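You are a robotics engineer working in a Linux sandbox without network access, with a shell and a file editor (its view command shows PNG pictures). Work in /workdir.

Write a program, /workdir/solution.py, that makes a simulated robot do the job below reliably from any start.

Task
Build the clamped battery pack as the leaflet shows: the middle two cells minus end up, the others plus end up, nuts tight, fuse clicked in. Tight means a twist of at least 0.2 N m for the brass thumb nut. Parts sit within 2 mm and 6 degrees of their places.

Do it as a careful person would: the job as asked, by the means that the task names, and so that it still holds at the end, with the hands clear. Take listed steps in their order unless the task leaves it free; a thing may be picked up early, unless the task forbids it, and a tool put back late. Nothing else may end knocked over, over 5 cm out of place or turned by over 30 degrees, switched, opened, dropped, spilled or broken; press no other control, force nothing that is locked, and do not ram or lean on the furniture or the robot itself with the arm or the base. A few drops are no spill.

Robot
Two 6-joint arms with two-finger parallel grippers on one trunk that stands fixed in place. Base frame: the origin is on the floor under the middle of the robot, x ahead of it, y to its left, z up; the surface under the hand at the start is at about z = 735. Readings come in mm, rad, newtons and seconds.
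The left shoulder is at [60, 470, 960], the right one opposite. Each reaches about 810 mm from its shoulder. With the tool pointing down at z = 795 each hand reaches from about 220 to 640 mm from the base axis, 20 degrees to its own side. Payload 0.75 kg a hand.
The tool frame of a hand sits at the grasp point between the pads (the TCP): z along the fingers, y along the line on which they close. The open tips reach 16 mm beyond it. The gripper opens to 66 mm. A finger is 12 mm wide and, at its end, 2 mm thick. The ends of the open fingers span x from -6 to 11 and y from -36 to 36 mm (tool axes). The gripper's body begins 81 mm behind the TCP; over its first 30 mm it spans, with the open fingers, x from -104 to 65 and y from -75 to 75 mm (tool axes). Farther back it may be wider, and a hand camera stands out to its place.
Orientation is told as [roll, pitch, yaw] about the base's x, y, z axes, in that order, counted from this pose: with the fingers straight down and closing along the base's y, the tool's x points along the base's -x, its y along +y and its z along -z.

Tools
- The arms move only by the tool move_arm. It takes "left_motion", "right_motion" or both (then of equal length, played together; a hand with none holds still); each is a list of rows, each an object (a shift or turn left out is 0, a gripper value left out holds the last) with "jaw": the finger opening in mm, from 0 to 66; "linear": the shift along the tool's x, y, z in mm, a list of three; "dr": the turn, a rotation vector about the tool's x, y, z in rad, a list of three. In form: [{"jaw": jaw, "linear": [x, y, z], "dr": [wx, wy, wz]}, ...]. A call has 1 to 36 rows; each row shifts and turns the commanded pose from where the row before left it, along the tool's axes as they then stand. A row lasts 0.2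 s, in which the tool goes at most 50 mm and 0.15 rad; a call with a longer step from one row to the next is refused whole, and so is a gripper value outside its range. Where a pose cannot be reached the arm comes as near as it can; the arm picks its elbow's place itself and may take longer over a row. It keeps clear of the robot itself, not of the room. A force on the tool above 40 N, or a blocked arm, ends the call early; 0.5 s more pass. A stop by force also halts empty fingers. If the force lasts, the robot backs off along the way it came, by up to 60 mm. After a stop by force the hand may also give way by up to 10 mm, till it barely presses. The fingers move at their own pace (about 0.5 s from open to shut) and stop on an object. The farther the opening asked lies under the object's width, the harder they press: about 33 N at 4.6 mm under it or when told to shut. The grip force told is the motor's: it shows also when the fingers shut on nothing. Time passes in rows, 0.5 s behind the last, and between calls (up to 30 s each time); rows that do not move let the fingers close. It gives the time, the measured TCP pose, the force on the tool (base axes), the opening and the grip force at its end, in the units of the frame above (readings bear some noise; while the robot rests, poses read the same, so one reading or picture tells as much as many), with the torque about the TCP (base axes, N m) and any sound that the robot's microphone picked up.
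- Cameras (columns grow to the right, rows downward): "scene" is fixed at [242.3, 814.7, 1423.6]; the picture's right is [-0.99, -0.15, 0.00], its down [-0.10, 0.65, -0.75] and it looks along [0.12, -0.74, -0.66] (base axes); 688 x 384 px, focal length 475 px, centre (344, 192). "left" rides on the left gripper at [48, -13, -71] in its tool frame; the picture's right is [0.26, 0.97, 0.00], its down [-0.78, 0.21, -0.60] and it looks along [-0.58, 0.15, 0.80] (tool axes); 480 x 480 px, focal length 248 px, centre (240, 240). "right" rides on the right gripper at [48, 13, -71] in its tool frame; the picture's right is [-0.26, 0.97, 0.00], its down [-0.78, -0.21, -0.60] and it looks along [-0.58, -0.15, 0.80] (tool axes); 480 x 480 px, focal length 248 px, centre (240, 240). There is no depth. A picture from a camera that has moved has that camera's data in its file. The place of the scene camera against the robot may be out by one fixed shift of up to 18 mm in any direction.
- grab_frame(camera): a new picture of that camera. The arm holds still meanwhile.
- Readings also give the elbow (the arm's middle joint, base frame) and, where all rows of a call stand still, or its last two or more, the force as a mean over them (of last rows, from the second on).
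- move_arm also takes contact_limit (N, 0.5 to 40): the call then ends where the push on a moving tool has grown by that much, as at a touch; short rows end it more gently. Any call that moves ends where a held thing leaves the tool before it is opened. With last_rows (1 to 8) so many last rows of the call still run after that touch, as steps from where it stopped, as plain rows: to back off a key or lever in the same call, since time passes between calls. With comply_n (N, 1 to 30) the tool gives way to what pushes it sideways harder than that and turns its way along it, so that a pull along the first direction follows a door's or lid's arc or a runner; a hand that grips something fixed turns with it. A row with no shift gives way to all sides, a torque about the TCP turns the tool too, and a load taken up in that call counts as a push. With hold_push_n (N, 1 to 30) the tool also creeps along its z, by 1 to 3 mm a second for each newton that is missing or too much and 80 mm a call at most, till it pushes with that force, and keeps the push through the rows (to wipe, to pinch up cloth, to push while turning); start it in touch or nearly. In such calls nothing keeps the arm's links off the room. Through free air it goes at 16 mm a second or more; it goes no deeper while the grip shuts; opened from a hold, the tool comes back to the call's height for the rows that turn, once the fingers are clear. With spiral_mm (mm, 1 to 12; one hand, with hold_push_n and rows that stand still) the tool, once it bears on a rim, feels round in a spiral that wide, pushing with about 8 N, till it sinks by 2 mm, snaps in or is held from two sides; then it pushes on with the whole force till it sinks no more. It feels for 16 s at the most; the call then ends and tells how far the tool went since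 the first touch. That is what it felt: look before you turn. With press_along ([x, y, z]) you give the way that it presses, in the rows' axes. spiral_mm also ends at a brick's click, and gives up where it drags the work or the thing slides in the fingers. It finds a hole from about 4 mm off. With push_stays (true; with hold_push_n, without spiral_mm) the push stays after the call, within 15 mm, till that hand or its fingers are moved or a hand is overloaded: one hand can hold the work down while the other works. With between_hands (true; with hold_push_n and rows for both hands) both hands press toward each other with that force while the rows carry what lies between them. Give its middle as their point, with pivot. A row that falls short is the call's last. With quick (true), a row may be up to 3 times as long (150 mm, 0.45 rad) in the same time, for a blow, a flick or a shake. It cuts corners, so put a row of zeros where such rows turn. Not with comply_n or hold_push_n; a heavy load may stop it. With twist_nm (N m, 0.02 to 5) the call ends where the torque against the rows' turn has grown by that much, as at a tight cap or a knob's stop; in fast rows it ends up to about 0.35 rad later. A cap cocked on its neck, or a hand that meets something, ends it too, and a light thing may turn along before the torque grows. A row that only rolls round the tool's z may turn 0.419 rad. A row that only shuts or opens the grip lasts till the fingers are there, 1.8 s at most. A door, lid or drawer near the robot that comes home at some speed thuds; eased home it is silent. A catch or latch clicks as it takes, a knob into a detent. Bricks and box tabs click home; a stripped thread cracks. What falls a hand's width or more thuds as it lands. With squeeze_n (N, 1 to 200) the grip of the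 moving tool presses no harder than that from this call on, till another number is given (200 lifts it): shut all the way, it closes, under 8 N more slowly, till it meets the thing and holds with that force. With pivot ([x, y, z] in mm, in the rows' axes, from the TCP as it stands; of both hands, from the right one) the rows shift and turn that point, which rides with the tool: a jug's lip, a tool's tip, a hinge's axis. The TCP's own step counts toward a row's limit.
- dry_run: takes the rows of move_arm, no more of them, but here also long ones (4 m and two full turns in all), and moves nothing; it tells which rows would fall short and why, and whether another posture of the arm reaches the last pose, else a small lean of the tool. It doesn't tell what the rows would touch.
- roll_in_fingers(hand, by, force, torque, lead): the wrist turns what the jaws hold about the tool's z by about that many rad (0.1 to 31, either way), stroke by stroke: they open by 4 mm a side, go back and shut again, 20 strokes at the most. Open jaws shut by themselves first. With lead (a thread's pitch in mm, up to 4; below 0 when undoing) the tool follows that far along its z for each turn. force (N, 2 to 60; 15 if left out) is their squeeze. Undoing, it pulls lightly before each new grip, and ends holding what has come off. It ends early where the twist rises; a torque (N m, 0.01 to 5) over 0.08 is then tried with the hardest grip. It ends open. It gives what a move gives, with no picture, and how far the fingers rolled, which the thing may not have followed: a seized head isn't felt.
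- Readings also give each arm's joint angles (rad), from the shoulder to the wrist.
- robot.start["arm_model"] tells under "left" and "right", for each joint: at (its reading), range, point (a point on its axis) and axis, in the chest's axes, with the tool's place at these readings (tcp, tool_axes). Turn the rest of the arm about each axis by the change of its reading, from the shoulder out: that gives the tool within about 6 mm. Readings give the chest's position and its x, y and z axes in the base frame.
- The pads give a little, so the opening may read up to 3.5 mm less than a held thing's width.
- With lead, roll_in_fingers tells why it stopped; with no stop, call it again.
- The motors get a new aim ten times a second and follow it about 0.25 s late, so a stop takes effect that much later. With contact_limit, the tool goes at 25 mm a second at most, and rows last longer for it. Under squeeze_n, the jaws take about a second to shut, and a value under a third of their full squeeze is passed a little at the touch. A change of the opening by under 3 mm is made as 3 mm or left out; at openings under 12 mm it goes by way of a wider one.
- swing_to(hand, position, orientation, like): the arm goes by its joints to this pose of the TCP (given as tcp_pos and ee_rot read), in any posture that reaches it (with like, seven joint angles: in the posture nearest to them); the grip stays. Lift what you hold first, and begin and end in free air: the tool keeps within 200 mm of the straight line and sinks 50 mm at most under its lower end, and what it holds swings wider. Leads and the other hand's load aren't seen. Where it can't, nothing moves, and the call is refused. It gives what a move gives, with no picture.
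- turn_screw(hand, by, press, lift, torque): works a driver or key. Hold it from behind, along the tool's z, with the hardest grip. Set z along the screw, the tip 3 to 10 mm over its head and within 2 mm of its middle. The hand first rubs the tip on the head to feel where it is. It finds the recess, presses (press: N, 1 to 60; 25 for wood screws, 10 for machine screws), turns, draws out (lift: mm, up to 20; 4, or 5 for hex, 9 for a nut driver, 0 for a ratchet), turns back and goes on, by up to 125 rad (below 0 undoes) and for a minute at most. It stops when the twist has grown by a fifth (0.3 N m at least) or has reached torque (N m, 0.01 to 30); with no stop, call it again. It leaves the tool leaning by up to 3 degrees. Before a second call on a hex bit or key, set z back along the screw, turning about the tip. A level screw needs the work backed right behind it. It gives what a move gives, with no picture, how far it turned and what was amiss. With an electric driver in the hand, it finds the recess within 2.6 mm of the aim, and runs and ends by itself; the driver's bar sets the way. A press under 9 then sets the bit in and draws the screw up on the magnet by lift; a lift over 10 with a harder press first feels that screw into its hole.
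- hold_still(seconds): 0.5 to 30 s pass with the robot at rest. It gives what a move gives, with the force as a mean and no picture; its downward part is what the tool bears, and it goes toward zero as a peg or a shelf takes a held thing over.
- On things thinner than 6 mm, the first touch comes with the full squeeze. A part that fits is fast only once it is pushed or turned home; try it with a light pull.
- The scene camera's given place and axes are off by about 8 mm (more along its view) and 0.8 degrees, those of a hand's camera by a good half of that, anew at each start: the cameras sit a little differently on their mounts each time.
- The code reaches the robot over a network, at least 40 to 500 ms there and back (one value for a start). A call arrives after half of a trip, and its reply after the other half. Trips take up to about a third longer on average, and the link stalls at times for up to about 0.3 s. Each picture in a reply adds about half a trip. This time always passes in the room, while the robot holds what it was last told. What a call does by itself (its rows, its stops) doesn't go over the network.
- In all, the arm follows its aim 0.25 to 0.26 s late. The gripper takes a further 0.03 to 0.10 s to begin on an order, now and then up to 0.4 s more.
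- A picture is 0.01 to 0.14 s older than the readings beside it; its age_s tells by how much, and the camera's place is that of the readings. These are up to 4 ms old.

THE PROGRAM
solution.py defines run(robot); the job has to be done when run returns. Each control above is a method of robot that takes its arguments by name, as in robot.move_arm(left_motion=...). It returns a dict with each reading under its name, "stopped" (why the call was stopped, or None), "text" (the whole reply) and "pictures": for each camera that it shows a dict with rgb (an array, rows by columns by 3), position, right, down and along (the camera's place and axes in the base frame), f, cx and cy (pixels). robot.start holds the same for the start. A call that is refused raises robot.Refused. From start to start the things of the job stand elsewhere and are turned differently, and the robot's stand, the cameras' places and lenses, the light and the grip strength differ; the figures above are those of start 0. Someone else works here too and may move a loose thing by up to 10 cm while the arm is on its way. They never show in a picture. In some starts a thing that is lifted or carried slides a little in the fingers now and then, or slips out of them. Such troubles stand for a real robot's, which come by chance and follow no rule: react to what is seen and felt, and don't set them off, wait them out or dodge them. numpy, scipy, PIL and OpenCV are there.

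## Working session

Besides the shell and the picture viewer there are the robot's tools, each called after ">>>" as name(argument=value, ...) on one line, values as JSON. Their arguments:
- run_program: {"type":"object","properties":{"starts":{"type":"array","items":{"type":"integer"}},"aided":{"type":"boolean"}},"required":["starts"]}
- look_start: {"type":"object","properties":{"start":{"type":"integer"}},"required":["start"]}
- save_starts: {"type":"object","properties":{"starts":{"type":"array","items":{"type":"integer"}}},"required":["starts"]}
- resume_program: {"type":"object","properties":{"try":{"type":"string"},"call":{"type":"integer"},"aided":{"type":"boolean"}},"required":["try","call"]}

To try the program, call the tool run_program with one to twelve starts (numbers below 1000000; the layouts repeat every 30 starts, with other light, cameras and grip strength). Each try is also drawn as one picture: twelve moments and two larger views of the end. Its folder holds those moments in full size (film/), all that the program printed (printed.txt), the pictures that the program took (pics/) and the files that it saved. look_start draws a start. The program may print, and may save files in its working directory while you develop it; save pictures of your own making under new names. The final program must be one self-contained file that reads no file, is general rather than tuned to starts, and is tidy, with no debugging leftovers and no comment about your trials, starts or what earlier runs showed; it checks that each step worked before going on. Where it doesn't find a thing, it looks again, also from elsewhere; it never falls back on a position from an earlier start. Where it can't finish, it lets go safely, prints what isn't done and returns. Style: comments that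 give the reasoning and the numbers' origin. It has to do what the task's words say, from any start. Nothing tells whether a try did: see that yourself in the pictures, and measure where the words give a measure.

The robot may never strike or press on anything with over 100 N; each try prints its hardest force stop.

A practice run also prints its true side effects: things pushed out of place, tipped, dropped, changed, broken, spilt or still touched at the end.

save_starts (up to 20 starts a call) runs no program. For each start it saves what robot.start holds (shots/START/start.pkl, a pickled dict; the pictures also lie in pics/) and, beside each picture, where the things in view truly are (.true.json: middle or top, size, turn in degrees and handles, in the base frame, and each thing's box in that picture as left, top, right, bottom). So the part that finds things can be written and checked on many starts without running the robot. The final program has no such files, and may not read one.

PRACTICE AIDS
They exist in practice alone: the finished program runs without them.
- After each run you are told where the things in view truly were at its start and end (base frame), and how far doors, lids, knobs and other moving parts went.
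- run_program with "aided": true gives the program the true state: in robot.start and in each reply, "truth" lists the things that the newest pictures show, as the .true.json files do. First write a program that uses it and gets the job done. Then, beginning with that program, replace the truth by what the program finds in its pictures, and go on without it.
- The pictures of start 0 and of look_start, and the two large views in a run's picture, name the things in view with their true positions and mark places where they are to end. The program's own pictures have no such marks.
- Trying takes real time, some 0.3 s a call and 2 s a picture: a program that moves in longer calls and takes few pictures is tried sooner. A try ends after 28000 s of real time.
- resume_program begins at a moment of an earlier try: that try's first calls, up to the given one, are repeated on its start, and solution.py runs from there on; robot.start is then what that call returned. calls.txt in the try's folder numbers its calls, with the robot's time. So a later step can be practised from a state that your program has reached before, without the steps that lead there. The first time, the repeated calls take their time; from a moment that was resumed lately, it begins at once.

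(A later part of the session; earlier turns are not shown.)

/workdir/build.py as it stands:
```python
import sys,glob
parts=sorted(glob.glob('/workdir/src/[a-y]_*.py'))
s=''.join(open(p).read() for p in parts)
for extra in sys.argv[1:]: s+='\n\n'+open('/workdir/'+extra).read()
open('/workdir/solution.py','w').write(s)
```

```bash
cd /workdir; cp -r src src_bak8; python3 build.py; awk 'length>120{c++} END{print c}' solution.py; grep -n '.\{124,\}' src/*.py | sed -e 's/^src\/\(.\)[a-z_]*.py/\1/'
```

```text
71
b:51:    """Elbow-up joint angles for TCP poses, with the wrist bent down (1) or up (-1).  Out of reach, the elbow is straight."""
b:169:            for left in range(int(max(norm(move[:3]) / 48, norm(move[3:]) / (0.41 if roll else 0.145))) + 1, 0, -1):   # row limits
b:255:            # Where one pad slips, the hand walks round the other; far off the axis, the reading is no twist of the thing's.
d:98:        The grain is the edge's direction at each pixel, as cosine and sine of twice its angle; it fades where there is none.
d:195:        return self.fit(shape, camera @ guess, axes.T @ prior @ axes, [(other, camera @ at) for other, at in blockers], reaches)
d:207:        places = camera @ self.arm.hand_at(self.joints) @ pose(np.insert(tries[:, :2], 1, 0, 1), about(1, tries[:, 2])) @ grip
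e:65:        return [thing for thing in self.things if thing is not but and (thing.seat is None or not but or but.shape is not PACK)]
e:128:                    if any(stance is other and norm((at - spot)[:2, 3]) < 6 and (weight > 0.25 or abs(at[:3, 0] @ spot[:3, 0]) > 0.95)
e:131:                    fits = {self.sight(view, Thing(shape, pose(Z * 5 * askew) @ at @ rest, askew), 6): rest for rest in stance.rests}
e:147:        """Look for a thing that has fallen onto others, or leans on them.  It may have their colour, so edges count most."""
e:195:                if thing.shape is CELL and evidence < 0:       # within 20 degrees or so of its axis, that glare hides all of it
e:209:        """Some parts look much the same when turned.  Tells whether the pictures speak for the turned pose, and takes it."""
e:215:            fits = [view.sight(thing.shape, at, 3, blockers=blockers) for at in (thing.pose, turned) if view.faces(thing.middle)]
e:248:        x, y, yaw = grid(np.arange(265, 560, 12), np.arange(-220, 400, 12), [0] if any_way else np.arange(16) * math.pi / 8).T
f:61:    WIDE: [pinch((x, 0, 0), 46, floor=floor, cost=cost + abs(x) / 20) for floor, cost in ((-3, 0), (0.6, 1.5)) for x in (0, -8, 8)]
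f:108:    x, z = (hands[..., k, :].astype('f4') @ np.c_[HAND_CORNERS * (1, arm.sign, 1), np.ones(len(HAND_CORNERS))].T.astype('f4')
f:110:    clear = (z > np.where(x < TRUNK[0], TRUNK[1], TABLE + 8)).all(-1) & (hands[..., 2, 3] - 4.9 * np.sin(lean) > TABLE + 0.3)
f:134:    """A plan: the arm, its hand's pose in the thing's frame, the thing's last pose, and how askew the fingers come at it."""
f:146:        self.around = [points[norm(points[:, :2] - at[:2, 3], axis=1) < 260] for points in (world.solids(thing), world.relief)]
f:187:    rests = [rest for rest in rests_on_bench(thing.shape) if thing.shape.ends or abs(rest[2, 2]) > 0.5]       # none that would roll
f:260:    """A thing for a task, a move for it, and whether that ends in the pack or on the way there.  No thing if there is none."""
f:276:                    move = plan_move(starts(thing), end) if final else plan_relay(world, thing, starts(thing), end, *spots(thing))
f:286:    The other leans onto the other nut, up to 680 mm off.  They clear each other if the pack is within 32 degrees of crosswise.
f:334:    return [thing for thing in world.things if thing.shape is not BASE and thing.underside < 2 and (near & thing.footprint()).any()]
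f:367:    """The pose of the base in which the job is easiest.  Loose parts can be cleared away for it; the rack and the block not."""
f:396:        if len(tried) == 8 or any(costs[k] + 20 + 6 * len(tried) >= cost for cost, _ in tried):       # clearances add 20 at least
g:122:        hands = np.array([looking(*point, *angles) @ pose((20, 0, -170)) for angles in grid(range(0, 360, 30), [0, 15, 30])])
g:185:            thing.handled = thing.shape is WIDE       # pictures may go on disagreeing about that one, and the fingers will tell
g:220:            least = 0.86 if thing.shape in PLATES and doubt is not doubts[0] else 0.6       # copper on copper fits many ways
g:244:        hand[2, 3] += max(-2, TABLE + 1 - carry(hand, TIPS)[:, 2].min())       # fingertips pressed to the bench jam as they open
g:259:        """Stand the held thing on the nearest free spot.  If the grip allows none of its rests, let it down as it is held."""
g:336:        return carry(inv(self.pack) @ (thing.pose if at is None else at), thing.shape.middle) - carry(thing.seat, thing.shape.middle)
g:376:                if other.shape in PLATES and other.seat[2, 3] == task.seat[2, 3]:       # the fingers may have jolted its neighbour
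g:460:                # In the slot the blades meet their clips 6.5 mm over the seat; on its rim, at 10, a push would slide them off.
g:588:            if norm((arm.hand @ inv(TCP_TO_HAND) - nut.pose)[:2, 3]) > 2.5:       # so far off its axis, a finger would hit it
g:635:        hands = np.array([looking(*carry(nut.pose, Z * 18.5), yaw, 66) for yaw in range(0, 360, 5)])       # a tip's corner on it
g:636:        gaps = np.array([norm((carry(hand, HAND_CORNERS * (1, arm.sign, 1)) - other.middle)[:, :2], axis=1).min() for hand in hands])
g:732:    left = [task.words for task in TASKS if task not in job.done] + ['making sure of tight nuts'] * int(job.twist < TWISTS[-1])
```

```bash
cd /workdir && ls && wc -l src/*.py solution.py && cat build.py
```

```text
an.py
build.py
cal010.pkl
chk.py
ck.py
col.pkl
dev.json
dev0.py
e1.py
e10.py
e11.py
e12.py
e13.py
e14.py
e15.py
e16.py
e17.py
e18.py
e19.py
e2.py
e20.py
e21.py
e22.py
e23.py
e3.py
e4.py
e5.py
e6.py
e7.py
e8.py
e9.py
ed.py
fits006.pkl
fits007.pkl
fits009.pkl
fr.py
head.py
kin0.py
lay.py
lg.py
lib.py
lq.py
m1.py
m10.py
m11.py
m12.py
m13.py
m14.py
m15.py
m16.py
m17.py
m18.py
m19.py
m2.py
m20.py
m21.py
m22.py
m23.py
m24.py
m25.py
m26.py
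m27.py
m28.py
m29.py
m3.py
m30.py
m31.py
m32.py
m33.py
m34.py
m35.py
m36.py
m37.py
m38.py
m39.py
m4.py
m40.py
m41.py
m42.py
m43.py
m44.py
m45.py
m46.py
m47.py
m48.py
m49.py
m5.py
m50.py
m51.py
m52.py
m53.py
m54.py
m55.py
m56.py
m57.py
m58.py
m59.py
m6.py
m60.py
m61.py
m62.py
m63.py
m64.py
m65.py
m66.py
m67.py
m68.py
m69.py
m7.py
m70.py
m71.py
m72.py
m73.py
m74.py
m75.py
m76.py
m8.py
m9.py
mont.py
mounts010.pkl
p_body.py
p_cfg.py
p_dev.py
p_exp.py
p_exp_nut1.py
p_fuse.py
p_pulse.py
p_round.py
p_survey.py
pics
plot.py
rec.py
rp.py
runs
sc.py
sh.py
shots
slips.py
solution.py
src
src_bak1
src_bak2
src_bak3
src_bak4
src_bak5
src_bak6
src_bak7
src_bak8
start0
t1.py
t2.py
t3.py
t4.py
t5.py
t6.py
t7.py
t8.py
tcp.py
tr.py
tri.py
tw.sh
v
vis0.py
vw.py
    83 src/a_geom.py
   267 src/b_arm.py
   289 src/c_shapes.py
   406 src/d_vision.py
   253 src/e_world.py
   401 src/f_plan.py
   733 src/g_steps.py
  2432 solution.py
  4864 total
import sys,glob
parts=sorted(glob.glob('/workdir/src/[a-y]_*.py'))
s=''.join(open(p).read() for p in parts)
for extra in sys.argv[1:]: s+='\n\n'+open('/workdir/'+extra).read()
open('/workdir/solution.py','w').write(s)
```

```bash
cd /workdir && cat src/g_steps.py
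```

```text
# ---------------------------------------------------------------------------
# The job.
# ---------------------------------------------------------------------------
class Task:
    """One part to build in: its seat in the pack, and the height of the rim or the rods' tips that it has to pass."""

    def __init__(self, words, shape, seat, rim):
        self.words, self.shape, self.seat = words, shape, seat
        self.drop = {NARROW: 7, WIDE: 7, CELL: 6}.get(shape, 0)     # the fingers have no room to take it any lower
        self.on_rods = shape in (*SLABS, SLEEVE, NUT)
        bottom = carry(seat, shape.skin)[:, 2].min()
        self.gate = rim - bottom                                    # so high over its seat it must be lined up
        self.rise = max(self.gate + 32, ROD_TOP + 22 - bottom)      # from here up it is clear of the pack

    def takes(self, thing):
        """Whether this loose thing will do.  A cell is not turned over: two of the six stand minus end up."""
        return thing.shape is self.shape and thing.seat is None and thing.pose[2, 2] * self.seat[2, 2] > -0.5


CLAMPED = 91.0     # the top of the terminal plate, which the nuts bear on
THREAD = 6.0       # a nut slips onto its rod till it is so far over that
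LEAD = 1.0         # and then goes down by this much a turn
TIGHT = 0.2        # N m, from the task
# The wrist's own friction adds 0.05 N m to a reading, which scatters by 0.03.  So two readings are wanted as high as the
# first of these.  The pads may slip over the nut's corners before that; then less has to do, stroke by stroke.
TWISTS = TIGHT + np.array([0.10, 0.10, 0.07, 0.07, 0.05, 0.05])
STROKE = 5.15      # the roll of the wrist in one stroke, well within its range
# The leaflet's steps.  Each seat's height is the sum of the parts under it.
TASKS = [
    Task('narrow plate into the base', NARROW, flat(-24, 0, 10), 12),
    Task('wide plate into the base', WIDE, flat(12, 0, 10), 12),
    Task('lower frame', LOWER, flat(0, 0, 14), ROD_TOP),
    *(Task('cell, minus end up', CELL, flat(x, y, 14) @ END_OVER_END, 26) for x, y in SLOTS if x == 0),
    *(Task('cell, plus end up', CELL, flat(x, y, 14), 26) for x, y in SLOTS if x != 0),
    *(Task('sleeve', SLEEVE, flat(x, 0, 26), ROD_TOP) for x in (-ROD_X, ROD_X)),
    Task('upper frame', UPPER, flat(0, 0, 72), ROD_TOP),
    Task('wide plate into the upper frame', WIDE, flat(-12, 0, 79), 81),
    Task('narrow plate into the upper frame', NARROW, flat(24, 0, 79), 81),
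    Task('terminal plate', TERMINAL, flat(0, 0, 83), ROD_TOP),
    *(Task('nut', NUT, flat(x, 0, CLAMPED + THREAD), ROD_TOP) for x in (-ROD_X, ROD_X)),
    Task('fuse', FUSE, flat(0, 0, 92), 102),
]
# How far a thing may sit from where it is believed to in the fingers: along x, along z, and turned about y.
AS_TAKEN = (1.7, 0.7, 0.015)       # it still stands at its known height
UNMOVED = (0.3, 0.5, 0.01)
AS_CARRIED = (0.3, 3.3, 0.09)      # it can have slid down or tipped
AFTER_A_SLIP = (2.5, 4.1, 0.15)
# Where a part that does not go in is tried next: again at the middle, then on two rings round it.
SEARCH = [(0, 0), (0, 0), *circle(0.9)[::3], *circle(1.7)[1::2]]


def looking(x, y, z, yaw, lean):
    """Hand pose whose camera looks toward `yaw`, with the fingers leaning that way; angles in degrees."""
    return pose((x, y, z), rot(Z * yaw * DEG) @ rot(-Y * lean * DEG) @ POINT_DOWN)


PARKED = {'left': looking(310, 470, 980, 0, -10), 'right': looking(310, -470, 980, 0, -10)}
# These cover the bench from two sides at least, and vary every joint for the sake of the calibration.
SURVEY = {'left': [(300, 400, 950, 0, -10), (470, 380, 940, -10, -10), (440, 150, 940, -25, -8), (290, 130, 950, -20, -10),
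                   (380, 90, 930, 50, -5), (400, 250, 930, -110, 0), (520, 120, 930, -50, 12)],
          'right': [(300, -260, 950, 0, -10), (420, -100, 940, 20, 0), (290, -40, 950, 15, -8), (340, -40, 930, 95, 0),
                    (370, 40, 920, 60, 18), (480, -30, 920, 45, 18), (400, -100, 920, -45, 0)]}


class Job:
    def __init__(self, robot):
        self.robot = robot
        self.arms = [Arm(robot, 'left'), Arm(robot, 'right')]
        self.world = World(self.arms)
        self.built = []          # the things in the pack, from the base up
        self.pack = None         # the pack's pose
        self.done = {}           # for each task that is done, its thing
        self.twist = 0.0         # the twist that both nuts have been found to bear

    # ----- moving and looking -----

    def look(self, arm):
        if arm.held:
            arm.held.pose = arm.hand @ arm.held.grip
        return View(self.robot.grab_frame(camera=arm.side)['pictures'][arm.side], arm)

    def travel(self, arm, hand, jaw=None):
        """Go to a pose by a clear way, with the other arm parked unless it holds the pack down."""
        for other in self.arms:
            if other is not arm and other.bend > 0 and norm((other.hand - PARKED[other.side])[:3, 3]) > 40:
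                other.follow(route(self.world, other, PARKED[other.side]))
        if jaw is not None and abs(jaw - arm.jaw) < 1:
            jaw = None
        arm.command = None       # over thousands of rows the summed command drifts, so it is set anew
        if not arm.follow(route(self.world, arm, hand), jaw=jaw):
            raise Trouble(f'the {arm.side} arm was stopped on its way')

    def survey(self):
        """Learn where the cameras and the hands truly are, and find all the parts."""
        world, views = self.world, []
        for arm in self.arms:
            arm.jump(arm.joints_for(PARKED[arm.side]))
        for arm in self.arms:
            self.travel(arm, looking(*SURVEY[arm.side][0]))
            fingers = []
            for jaw in (20, 35, 50):
                arm.grip(jaw)
                fingers.append(self.look(arm))
            arm.mount = find_mount(fingers, arm.sign)
            own = []
            for place in SURVEY[arm.side]:
                self.travel(arm, looking(*place), WIDEST)
                own.append(self.look(arm))
            arm.wood = find_wood(own)
            views += own
        world.find_bearings(views)
        for shape in COUNTS:
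            world.discover(shape, views)
            if shape in (TERMINAL, CELL, FUSE):
                world.calibrate()
        world.chart(views)

    def views_of(self, point, count=2, before=None):
        """Pictures of a point from 170 mm off, from sides as different as can be had, also from a camera's `before`."""
        hands = np.array([looking(*point, *angles) @ pose((20, 0, -170)) for angles in grid(range(0, 360, 30), [0, 15, 30])])
        arm = min((arm for arm in self.arms if not arm.held), key=lambda arm: np.sort(strain(arm, hands))[4])
        costs, points = strain(arm, hands), np.vstack([self.world.solids(None), self.world.relief])
        costs += [(30 - room(arm, hand, WIDEST, points)) / 3 for hand in hands]
        sides, views = unit((hands @ arm.mount)[:, :2, 3] - point[:2]), []
        while len(views) < count and costs.min() < np.inf:
            if before is not None:
                costs += 3 * (1 + sides @ unit(before[:2, 3] - point[:2])) ** 2
            self.travel(arm, hands[costs.argmin()], WIDEST)
            views.append(self.look(arm))
            before = views[-1].camera
        return views

    def searching(self, likely):
        """Pictures from round a likely point, then from all over the bench."""
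        points = sorted(grid([340, 520], [-220, -40, 140, 320]), key=lambda point: norm(point - likely[:2]))
        return (self.views_of(np.append(point[:2], TABLE)) for point in [likely] + points)

    def search(self, shape):
        """Look until all things of a shape are known.  Tells whether they are."""
        world = self.world
        likely = next((thing.middle for thing in world.all(shape)), (420, 100))       # at its fellows, or mid bench
        for views in self.searching(world.last_seen.get(shape, likely)) if shape in world.missing() else ():
            world.review(views)
            if shape not in world.missing():
                break
        if shape in world.missing() and shape in world.last_seen:
            world.rummage(shape, self.views_of(np.append(world.last_seen[shape][:2], TABLE), 4))
        return shape not in world.missing()

    def find_pack(self):
        """Measure the pack's pose anew.  Someone may have shifted it, but is taken not to have turned it round."""
        deck = self.deck
        raised = on_bench(deck.shape)[0].moved(pose(Z * deck.seat[2, 3]))
        loose = [thing for thing in self.world.things if thing.seat is None]
        for views in self.searching(self.pack[:3, 3]):
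            fits = []
            for view in views:
                for pack in [self.pack] + view.candidates(raised, loose)[:4]:
                    pack = pack @ EITHER_WAY[int(pack[:3, 0] @ self.pack[:3, 0] < 0)]
                    others = [(thing.shape, pack @ thing.seat) for thing in self.built if thing is not deck]
                    fits.append(view.sight(deck.shape, pack @ deck.seat, 10, 1.5, blockers=others))
            fit = best_of(fit for fit in fits if good(fit, 0.6, 0.25))
            # At its old place a poorer fit will do, since a fallen part may lie on it.
            if good(fit, 0.7, 0) or fit and apart(fit.pose, deck.pose) < 4:
                return self.move_pack(fit.pose @ inv(deck.seat))
        raise Trouble('the pack is nowhere to be seen')

    # ----- taking and setting down -----

    def pick(self, thing, move):
        """Take a thing as planned.  Tells whether it did; if not, what is known of the thing has changed."""
        arm, world, planned = move.arm, self.world, thing.pose
        jaw = opening(move.width + 20 * abs(move.skew), 7 if thing.shape in PLATES else PICK_PLAY)
        self.travel(arm, skewed(planned @ move.grip, move.skew) @ pose(-Z * HOVER), jaw)
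        view = self.look(arm)
        fit = world.sight(view, thing, 8, sink=1.5)
        if not good(fit, 0.57 if thing.stacked else 0.7, 0.25) or abs(fit.pose[2, 3] - planned[2, 3]) > 4:
            world.forget(thing)
            world.review([view])
            return False
        thing.pose = levelled(fit.pose, planned)
        if world.orient(thing, [view]):
            thing.handled = thing.shape is WIDE       # pictures may go on disagreeing about that one, and the fingers will tell
            return False
        if thing in world.stays and norm((thing.pose - planned)[:3, 3]) < 4:
            thing.fits.append(fit)
            world.calibrate()
        world.touch(thing)
        thing.pose = pose(fit.pose[:3, 3], levelled(fit.pose, planned)[:3, :3])
        hand = skewed(thing.pose @ move.grip, move.skew)
        if not arm.reaches(hand):
            return False
        arm.land(hand, 1.5, 0.7 if 0 < move.grip[2, 3] < 1.5 else 1.2, -hand[:3, 2] * 10)       # finer just over the bench
        if (arm.hand - hand)[2, 3] < 4:       # else a fingertip stands on the thing, and closing would drag it away
            arm.grip(0)
        # The wide plate is 45 by 46 mm, and the pads give 0.9 mm on it.  On other things they give up to 3.5 mm.
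        turned = thing.shape is WIDE and round(arm.jaw + 0.9) + move.width == 45 + 46
        if turned or not -4.5 < arm.jaw - move.width < 2:
            if thing.shape is WIDE:
                thing.pose, thing.handled = thing.pose @ flat(0, 0, 0, 90 * DEG * turned), turned
            arm.grip(jaw)
            arm.line(hand @ pose(-Z * HOVER))
            return False
        # Closing has centred the thing between the fingers and squared it to them.
        off = unstep(inv(hand) @ arm.hand) * (1, 0, 1, 0, 1, 0)
        arm.held, arm.clasp, thing.grip = thing, arm.jaw, inv(move.grip @ step(off))
        thing.handled, thing.askew = True, False
        self.check_held(self.look(arm), (AS_TAKEN, AFTER_A_SLIP))
        arm.line(drawn_in(arm, pose(Z * 30) @ arm.hand))
        return True

    def check_held(self, view, doubts=(UNMOVED, AS_CARRIED, AFTER_A_SLIP)):
        """Measure anew how the thing sits in the fingers.  Tells whether the picture showed that."""
        arm, thing, best = view.arm, view.arm.held, None
        blockers = self.world.blockers(thing, thing.pose)
        for doubt in doubts:       # a farther move is believed only if it explains the picture clearly better
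            fit = view.sight_held(thing.shape, thing.grip, doubt, blockers)
            least = 0.86 if thing.shape in PLATES and doubt is not doubts[0] else 0.6       # copper on copper fits many ways
            if good(fit, max(least, best.share + 0.06 if best else 0), 0.1):
                best = fit
            if good(best, 0.88, 0.1):
                break
        if best:
            thing.pose, thing.grip = best.pose, inv(arm.hand) @ best.pose
        return best is not None

    def let_go(self, arm):
        """Open the fingers as far as the neighbours allow."""
        thing, hand = arm.held, arm.hand
        points = self.world.solids(thing)
        points = points[points[:, 2] > hand[2, 3] + 1.5]
        jaws = [opening(arm.jaw + 1.5, play) for play in (20, 14, 9, PLACE_PLAY)]
        thing.pose, thing.grip, arm.held = hand @ thing.grip, None, None
        arm.grip(next((jaw for jaw in jaws if room(arm, hand, jaw, points) > 3), jaws[-1]))

    def set_down(self, thing, move):
        """Stand the held thing on the bench, and see that it stands there."""
        arm = move.arm
        self.travel(arm, drawn_in(arm, pose(Z * 35) @ move.end @ inv(thing.grip)))
        self.check_held(self.look(arm))
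        hand = move.end @ inv(thing.grip)
        hand[2, 3] += max(-2, TABLE + 1 - carry(hand, TIPS)[:, 2].min())       # fingertips pressed to the bench jam as they open
        arm.line(pose(Z * 10) @ hand)
        arm.line(hand, 3)
        arm.settle()
        self.let_go(arm)
        thing.pose = levelled(thing.pose, move.end)
        arm.line(hand @ pose(-Z * HOVER))
        fit = self.world.sight(self.look(arm), thing, 6)
        if good(fit, 0.7, 0.25):
            thing.pose, thing.fits = levelled(fit.pose, move.end), [fit]
            self.world.stays.append(thing)
        else:
            self.world.forget(thing)

    def put_down(self, arm):
        """Stand the held thing on the nearest free spot.  If the grip allows none of its rests, let it down as it is held."""
        thing, world = arm.held, self.world
        as_held = pose(axes=(arm.hand @ thing.grip)[:3, :3])
        as_held[2, 3] = -carry(as_held, thing.shape.skin)[:, 2].min()
        for rests in (rests_on_bench(thing.shape), [as_held]):
            spots = np.vstack([world.spots(thing, rest, 16) for rest in rests])
            if thing.shape.ends == 0:
                spots = (spots[:, None] @ GRIPS[thing.shape].turns).reshape(-1, 4, 4)
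            hands, points = pose(Z * 5) @ spots @ inv(thing.grip), np.vstack([world.solids(thing), world.relief])
            costs = strain(arm, hands) + norm(hands[:, :2, 3] - arm.hand[:2, 3], axis=1) / 200
< truncated lines 269-428 >
..., 1.1, 14)):
            arm.land(over(height, -drift), allowed, 1.3, tries=6)
            arm.settle()
            seen = self.aim(arm, task) or count > 2
            miss = self.miss(arm.held)[:2]
            if seen and np.abs(miss).max() < allowed:
                return
            drift += np.clip(miss, -2, 2) / (count + 2.5)
        raise Trouble(f'the {task.shape.name} cannot be held still over its seat')

    def insert(self, arm, task, over):
        """Lower the held thing into its hole or over the rods.  Where it is stopped, lift it and try beside."""
        for aside in SEARCH:
            arm.land(over(task.gate + 3, aside), 0.7, 2)
            if self.sink(arm, task, lambda height: over(height, aside)):
                return
            arm.line(over(task.gate + 8), 6)
            self.aim(arm, task)
        raise Trouble(f'the {task.shape.name} does not go in')

    def plug(self, arm, task, over):
        """Set the fuse's blades into the slot and push, harder each time, till its latch is heard."""
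        miss = lambda: self.miss(arm.held, arm.hand @ arm.held.grip)
        for aside in SEARCH:
            arm.line(over(task.gate + 8), 6)
            self.aim(arm, task)
            arm.land(over(task.gate + 3, aside), 0.5, 1.5, tries=7)
            arm.heard = ''
            arm.line(over(5, aside), 3)
            arm.push(arm.joints, -Z * 5)
            home = arm.joints_for(pose(-Z * miss()[2]) @ arm.hand)
            for force in (3, 10, 17, 24):       # push fits take 24 N at most
                # In the slot the blades meet their clips 6.5 mm over the seat; on its rim, at 10, a push would slide them off.
                if 'snap' in arm.heard or miss()[2] > 8.3 or norm(miss()[:2] - aside) > 2.2:
                    break
                arm.push(home, -Z * force)
            arm.settle()
            if 'snap' in arm.heard or 'click' in arm.heard:
                return
            self.aim(arm, task)
            if norm(miss() / (3, 3, 2)) < 1:       # home unheard: lifting it would lift the pack
                return
        raise Trouble('the fuse does not click in')

    def sink(self, arm, task, over):
        """Go down to the seat in stages, so that a jam builds up no more than about 15 N.  Tells whether it got there."""
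        levels = np.linspace(max(task.gate - 4.5, 0), task.drop - 1, int((task.gate - task.drop) / 9) + 2)
        for level in levels:
            arm.line(over(level), 3.5)
            short = (arm.hand - over(max(level, 0)))[2, 3]
            # The arm bends under a load, so its readings show only part of the way that it falls short.
            if short + max(arm.force[2] - 4, 0) / 3 * (level > 2) > (3 if level in levels[[0, -1]] else 4.5):
                return False
            if level == levels[0] and task.shape in SLABS:       # stopped on one rod only, it tips in the fingers
                self.check_held(self.look(arm))
                if angle_between(arm.held.pose[:3, 2], self.pack[:3, 2]) > 3 * DEG:
                    return False
        return True

    def free_hands(self):
        """After any trouble: get the hands clear and empty, and learn where the pack now is."""
        for arm in self.arms:
            if arm.held and not arm.holds():
                arm.held.pose = arm.hand @ arm.held.grip
                self.world.forget(arm.held)
                arm.held = None
        self.raise_hands()
        for arm in self.arms:
            if arm.held:
                arm.held.seat = None
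                self.put_down(arm)
        if self.built:
            self.find_pack()

    def recover(self, trouble):
        for _ in range(4):
            print(f'Trouble: {trouble}.')
            try:
                return self.free_hands()
            except Trouble as further:
                trouble = further
        raise trouble

    def attempt(self, thing, move, task=None):
        """Take a thing, and either build it in for a task or set it down elsewhere."""
        try:
            if self.pick(thing, move):
                self.build_in(task, thing, move) if task else self.set_down(thing, move)
        except Trouble as trouble:
            if not move.arm.held and thing not in self.built:
                self.world.forget(thing)
            self.recover(trouble)

    def advance(self, task, make_do):
        """Make one try at a task, or look for a missing part of its shape, unless it is to make do with the others."""
        if task.shape not in self.world.missing() or make_do and any(map(task.takes, self.world.things)):
            thing, move, final = plan_task(self.world, self.pack, task)
            if thing:
                return self.attempt(thing, move, task if final else None)
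            for thing in filter(task.takes, self.world.things):
                if self.twist >= TIGHT and self.shift_pack(task_costs(self.world, thing, task)):
                    return
                self.world.forget(thing)       # it may have been mistaken, so it is looked for anew
            raise Trouble(f'no hand can take the {task.shape.name}')
        if norm((self.world.last_seen.get(task.shape, Z) - self.pack[:3, 3])[:2]) < 90:
            thing = Thing(task.shape, self.pack @ task.seat)       # it may be in its seat after all
            thing.seat = task.seat.copy()
            views = self.views_of(self.pack[:3, 3] + Z * task.seat[2, 3], 3)
            self.inspect(views, task, thing, 10 if task.shape in PLATES else 3)
        if not self.search(task.shape):
            raise Lost(f'the {task.shape.name} is nowhere to be seen')

    def do(self, tasks):
        """Work till these tasks are done, always at the first that is not."""
        tries = dict.fromkeys(tasks, 0)
        while task := next((task for task in tasks if task not in self.done), None):
            tries[task] += 1
            if tries[task] > 20:
                raise Trouble(f'the {task.shape.name} could not be built in')
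            try:
                self.advance(task, tries[task] > 8)       # a missing part may yet show when others have been taken
            except Trouble as trouble:
                tries[task] += 7 * isinstance(trouble, Lost)       # three searches of the whole bench are enough
                self.recover(trouble)

    def place_base(self):
        """Bring the base to where both hands can work on it, after clearing that site."""
        world, site = self.world, None
        for _ in range(12):
            for shape in COUNTS:
                if not self.search(shape) and shape is BASE:
                    raise Trouble('the base is nowhere to be seen')
            if site is None:
                site = plan_site(world, TASKS)
            thing, move = plan_setup(world, site, TASKS)
            if not thing:
                world.touch(base := world.all(BASE)[0])
                base.seat, self.built, self.pack = pose(), [base], base.pose
                return
            if move.arm:
                self.attempt(thing, move)
            else:       # something has been moved meanwhile
                site = None
        raise Trouble('the base could not be moved within reach')

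    # ----- the nuts -----

    def stroke(self, arm, nut, angle, push, piece):
        """Turn a nut by one stroke of the wrist, as Arm.twist does, or till it is tight."""

        def tight(twist):
            nut.twists = sorted(nut.twists + [twist])[-2:]
            return nut.twists[0] >= TWISTS[0]

        def wound_up(height):
            """The hand so high over its grip on the nut's rim, with the wrist rolled back."""
            at, grip = pose(Z * (height + 4)) @ nut.pose, GRIPS[NUT].hands[0, 0]
            return at @ flat(0, 0, 0, STROKE / 2 - arm.sign * arm.joints_for(at @ grip)[5]) @ grip

        if norm((arm.hand - wound_up(0))[:3, 3]) < 18:       # it is there from the last stroke
            if norm((arm.hand @ inv(TCP_TO_HAND) - nut.pose)[:2, 3]) > 2.5:       # so far off its axis, a finger would hit it
                arm.line(pose(Z * 17) @ arm.hand, 6)
            arm.roll(arm.sign * arm.joints[5] - STROKE / 2)
        else:
            self.raise_hands()
            self.travel(arm, wound_up(HOVER), opening(NUT_WIDTH))
        if not self.sight_pack(self.look(arm), False, 6):
            raise Trouble('the pack is not where it was')
        if norm((arm.hand - wound_up(0))[:3, 3] / (1.2, 1.2, 2)) > 1:
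            arm.land(wound_up(0), 0.7, 1.2)
        arm.grip(0)
        if abs(arm.jaw - NUT_WIDTH + 1) > 3:
            raise Trouble('the fingers have missed the nut')
        turned = arm.twist(angle, push, piece, tight)
        nut.seat[2, 3] = max(nut.seat[2, 3] - LEAD * turned / (2 * math.pi), CLAMPED)
        self.move_pack(self.pack)
        arm.grip(opening(NUT_WIDTH))

    def run_down(self, nut):
        """Spin a nut down till it nearly bears.  A push of 10 N keeps the pack still under so little twist."""
        arm = min(self.arms, key=lambda arm: norm(nut.middle - shoulder(arm.sign)))
        for _ in range(12):
            angle = (nut.seat[2, 3] - CLAMPED - 0.3) / LEAD * 2 * math.pi
            if angle > 1:
                self.stroke(arm, nut, min(angle, STROKE), 10, STROKE)
        nut.twists = [0, 0]

    def shift_pack(self, costs_at):
        """Try to carry the clamped pack to where the next step costs clearly less.  Tells whether there is such a site."""
        self.raise_hands()
        pack = Thing(PACK, self.pack)
        pack.handled, move = True, plan_shift(self.world, pack, costs_at)
        if not move.arm or costs_at(move.end[None]) + 2.5 > costs_at(self.pack[None]):
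            return False
        try:
            if self.pick(pack, move):
                self.set_down(pack, move)
        finally:
            self.move_pack(levelled(move.arm.hand @ pack.grip if move.arm.held else pack.pose, self.pack))
        if pack not in self.world.stays:
            self.find_pack()
        return True

    def hold_down(self, arm, nut, other):
        """Press on a nut with shut fingers, leaning back so far that the other hand can spin over the other nut."""
        arm.grip(0)
        arm.bend = -1
        hands = np.array([looking(*carry(nut.pose, Z * 18.5), yaw, 66) for yaw in range(0, 360, 5)])       # a tip's corner on it
        gaps = np.array([norm((carry(hand, HAND_CORNERS * (1, arm.sign, 1)) - other.middle)[:, :2], axis=1).min() for hand in hands])
        costs = strain(arm, hands) + (np.maximum(150 - gaps, 0) / 6) ** 2       # a spinning hand sweeps a radius of 112 mm
        hand = hands[(costs + np.minimum(strain(arm, pose(Z * 90) @ hands), 20)).argmin()]
        if costs.min() < np.inf:
            arm.jump(arm.joints_for(pose(Z * 90) @ hand))
        if norm((arm.hand - hand)[:2, 3]) > 25 or arm.joints[4] > 0:
            raise Trouble(f'the {arm.side} hand cannot get to the pack')
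        arm.land(pose(Z * 12) @ hand, 1.5, 4)
        arm.line(pose(Z * (hand[2, 3] - 2 - arm.hand[2, 3])) @ arm.hand, 3)
        for _ in range(2):       # the links bend under the first push, which takes some of it off
            arm.push(arm.joints, -Z * 14)

    def let_up(self, arm):
        """Take the hand that holds the pack down away."""
        if arm.joints[4] < 0:
            arm.line(pose(Z * 90) @ arm.hand)
        arm.bend = 1
        arm.jump(arm.joints_for(PARKED[arm.side]))

    def tighten(self, nut, other):
        """Tighten a nut, while the other hand keeps the pack from turning along."""
        x, last = nut.seat[0, 3], other.twists[0] >= TIGHT
        for _ in range(3):
            if awkwardness(self.pack, x) < 1 or not self.shift_pack(lambda sites: nut_costs(sites, x, last)):
                break
        holder, arm = sorted(self.arms, key=lambda arm: arm.sign * (nut.middle - other.middle)[1])
        self.raise_hands()
        self.travel(holder, PARKED[holder.side])
        try:
            self.hold_down(holder, other, nut)
            for wanted in TWISTS:
                if nut.twists[0] < wanted:
                    self.stroke(arm, nut, STROKE, 4, 0.2)       # once it bears, its twist grows by 0.1 N m in such a piece
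            if nut.twists[0] < TWISTS[-1]:
                raise Trouble('a nut does not get tight')
        finally:
            arm.grip(opening(NUT_WIDTH))
            self.raise_hands()
            self.let_up(holder)

    def clamp(self):
        """Run both nuts down before either is tightened, so that the terminal plate stays level."""
        nuts = [thing for thing in self.built if thing.shape is NUT]
        one, other = sorted(nuts, key=lambda nut: awkwardness(self.pack, nut.seat[0, 3]))
        for action, *arguments in ((self.run_down, one), (self.run_down, other),
                                   (self.tighten, one, other), (self.tighten, other, one)):
            for _ in range(4):
                try:
                    action(*arguments)
                    break
                except Trouble as trouble:
                    for arm in self.arms:
                        if not arm.held:
                            arm.grip(opening(NUT_WIDTH, 20))
                    self.recover(trouble)
        self.twist = min(nut.twists[0] for nut in nuts)
        if self.twist < TIGHT:
            raise Trouble('the nuts could not be tightened')

    # ----- the whole job -----

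    def work(self):
        self.survey()
        self.place_base()
        self.do(TASKS[:-1])
        self.clamp()
        self.do(TASKS)

    def withdraw(self):
        """Leave nothing in the fingers, and take the hands away."""
        try:
            if any(arm.held for arm in self.arms):
                self.free_hands()
        finally:
            for arm in self.arms:
                if arm.held:       # no place could be reached, so it is let down where it is, till it touches
                    lowest = carry(arm.hand @ arm.held.grip, arm.held.shape.skin)[:, 2].min()
                    with contextlib.suppress(Trouble):
                        arm.line(pose(Z * (TABLE + 2 - lowest)) @ arm.hand, 4, contact_limit=10)
                    self.let_go(arm)
                    arm.line(drawn_in(arm, pose(Z * 60) @ arm.hand))
            self.raise_hands()
            for arm in self.arms:
                if arm.mount is not None:
                    self.travel(arm, PARKED[arm.side])
            for arm in self.arms:
                arm.jump(arm.home)


def run(robot):
    job = Job(robot)
    for part in (job.work, job.withdraw):
        try:
            part()
        except Exception as trouble:       # whatever it was, the hands must still be cleared
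            print(f'Stopped: {trouble}.')
    left = [task.words for task in TASKS if task not in job.done] + ['making sure of tight nuts'] * int(job.twist < TWISTS[-1])
    print('Not done: ' + '; '.join(left) if left else 'The pack is built, its nuts are tight and the fuse is in.')
```

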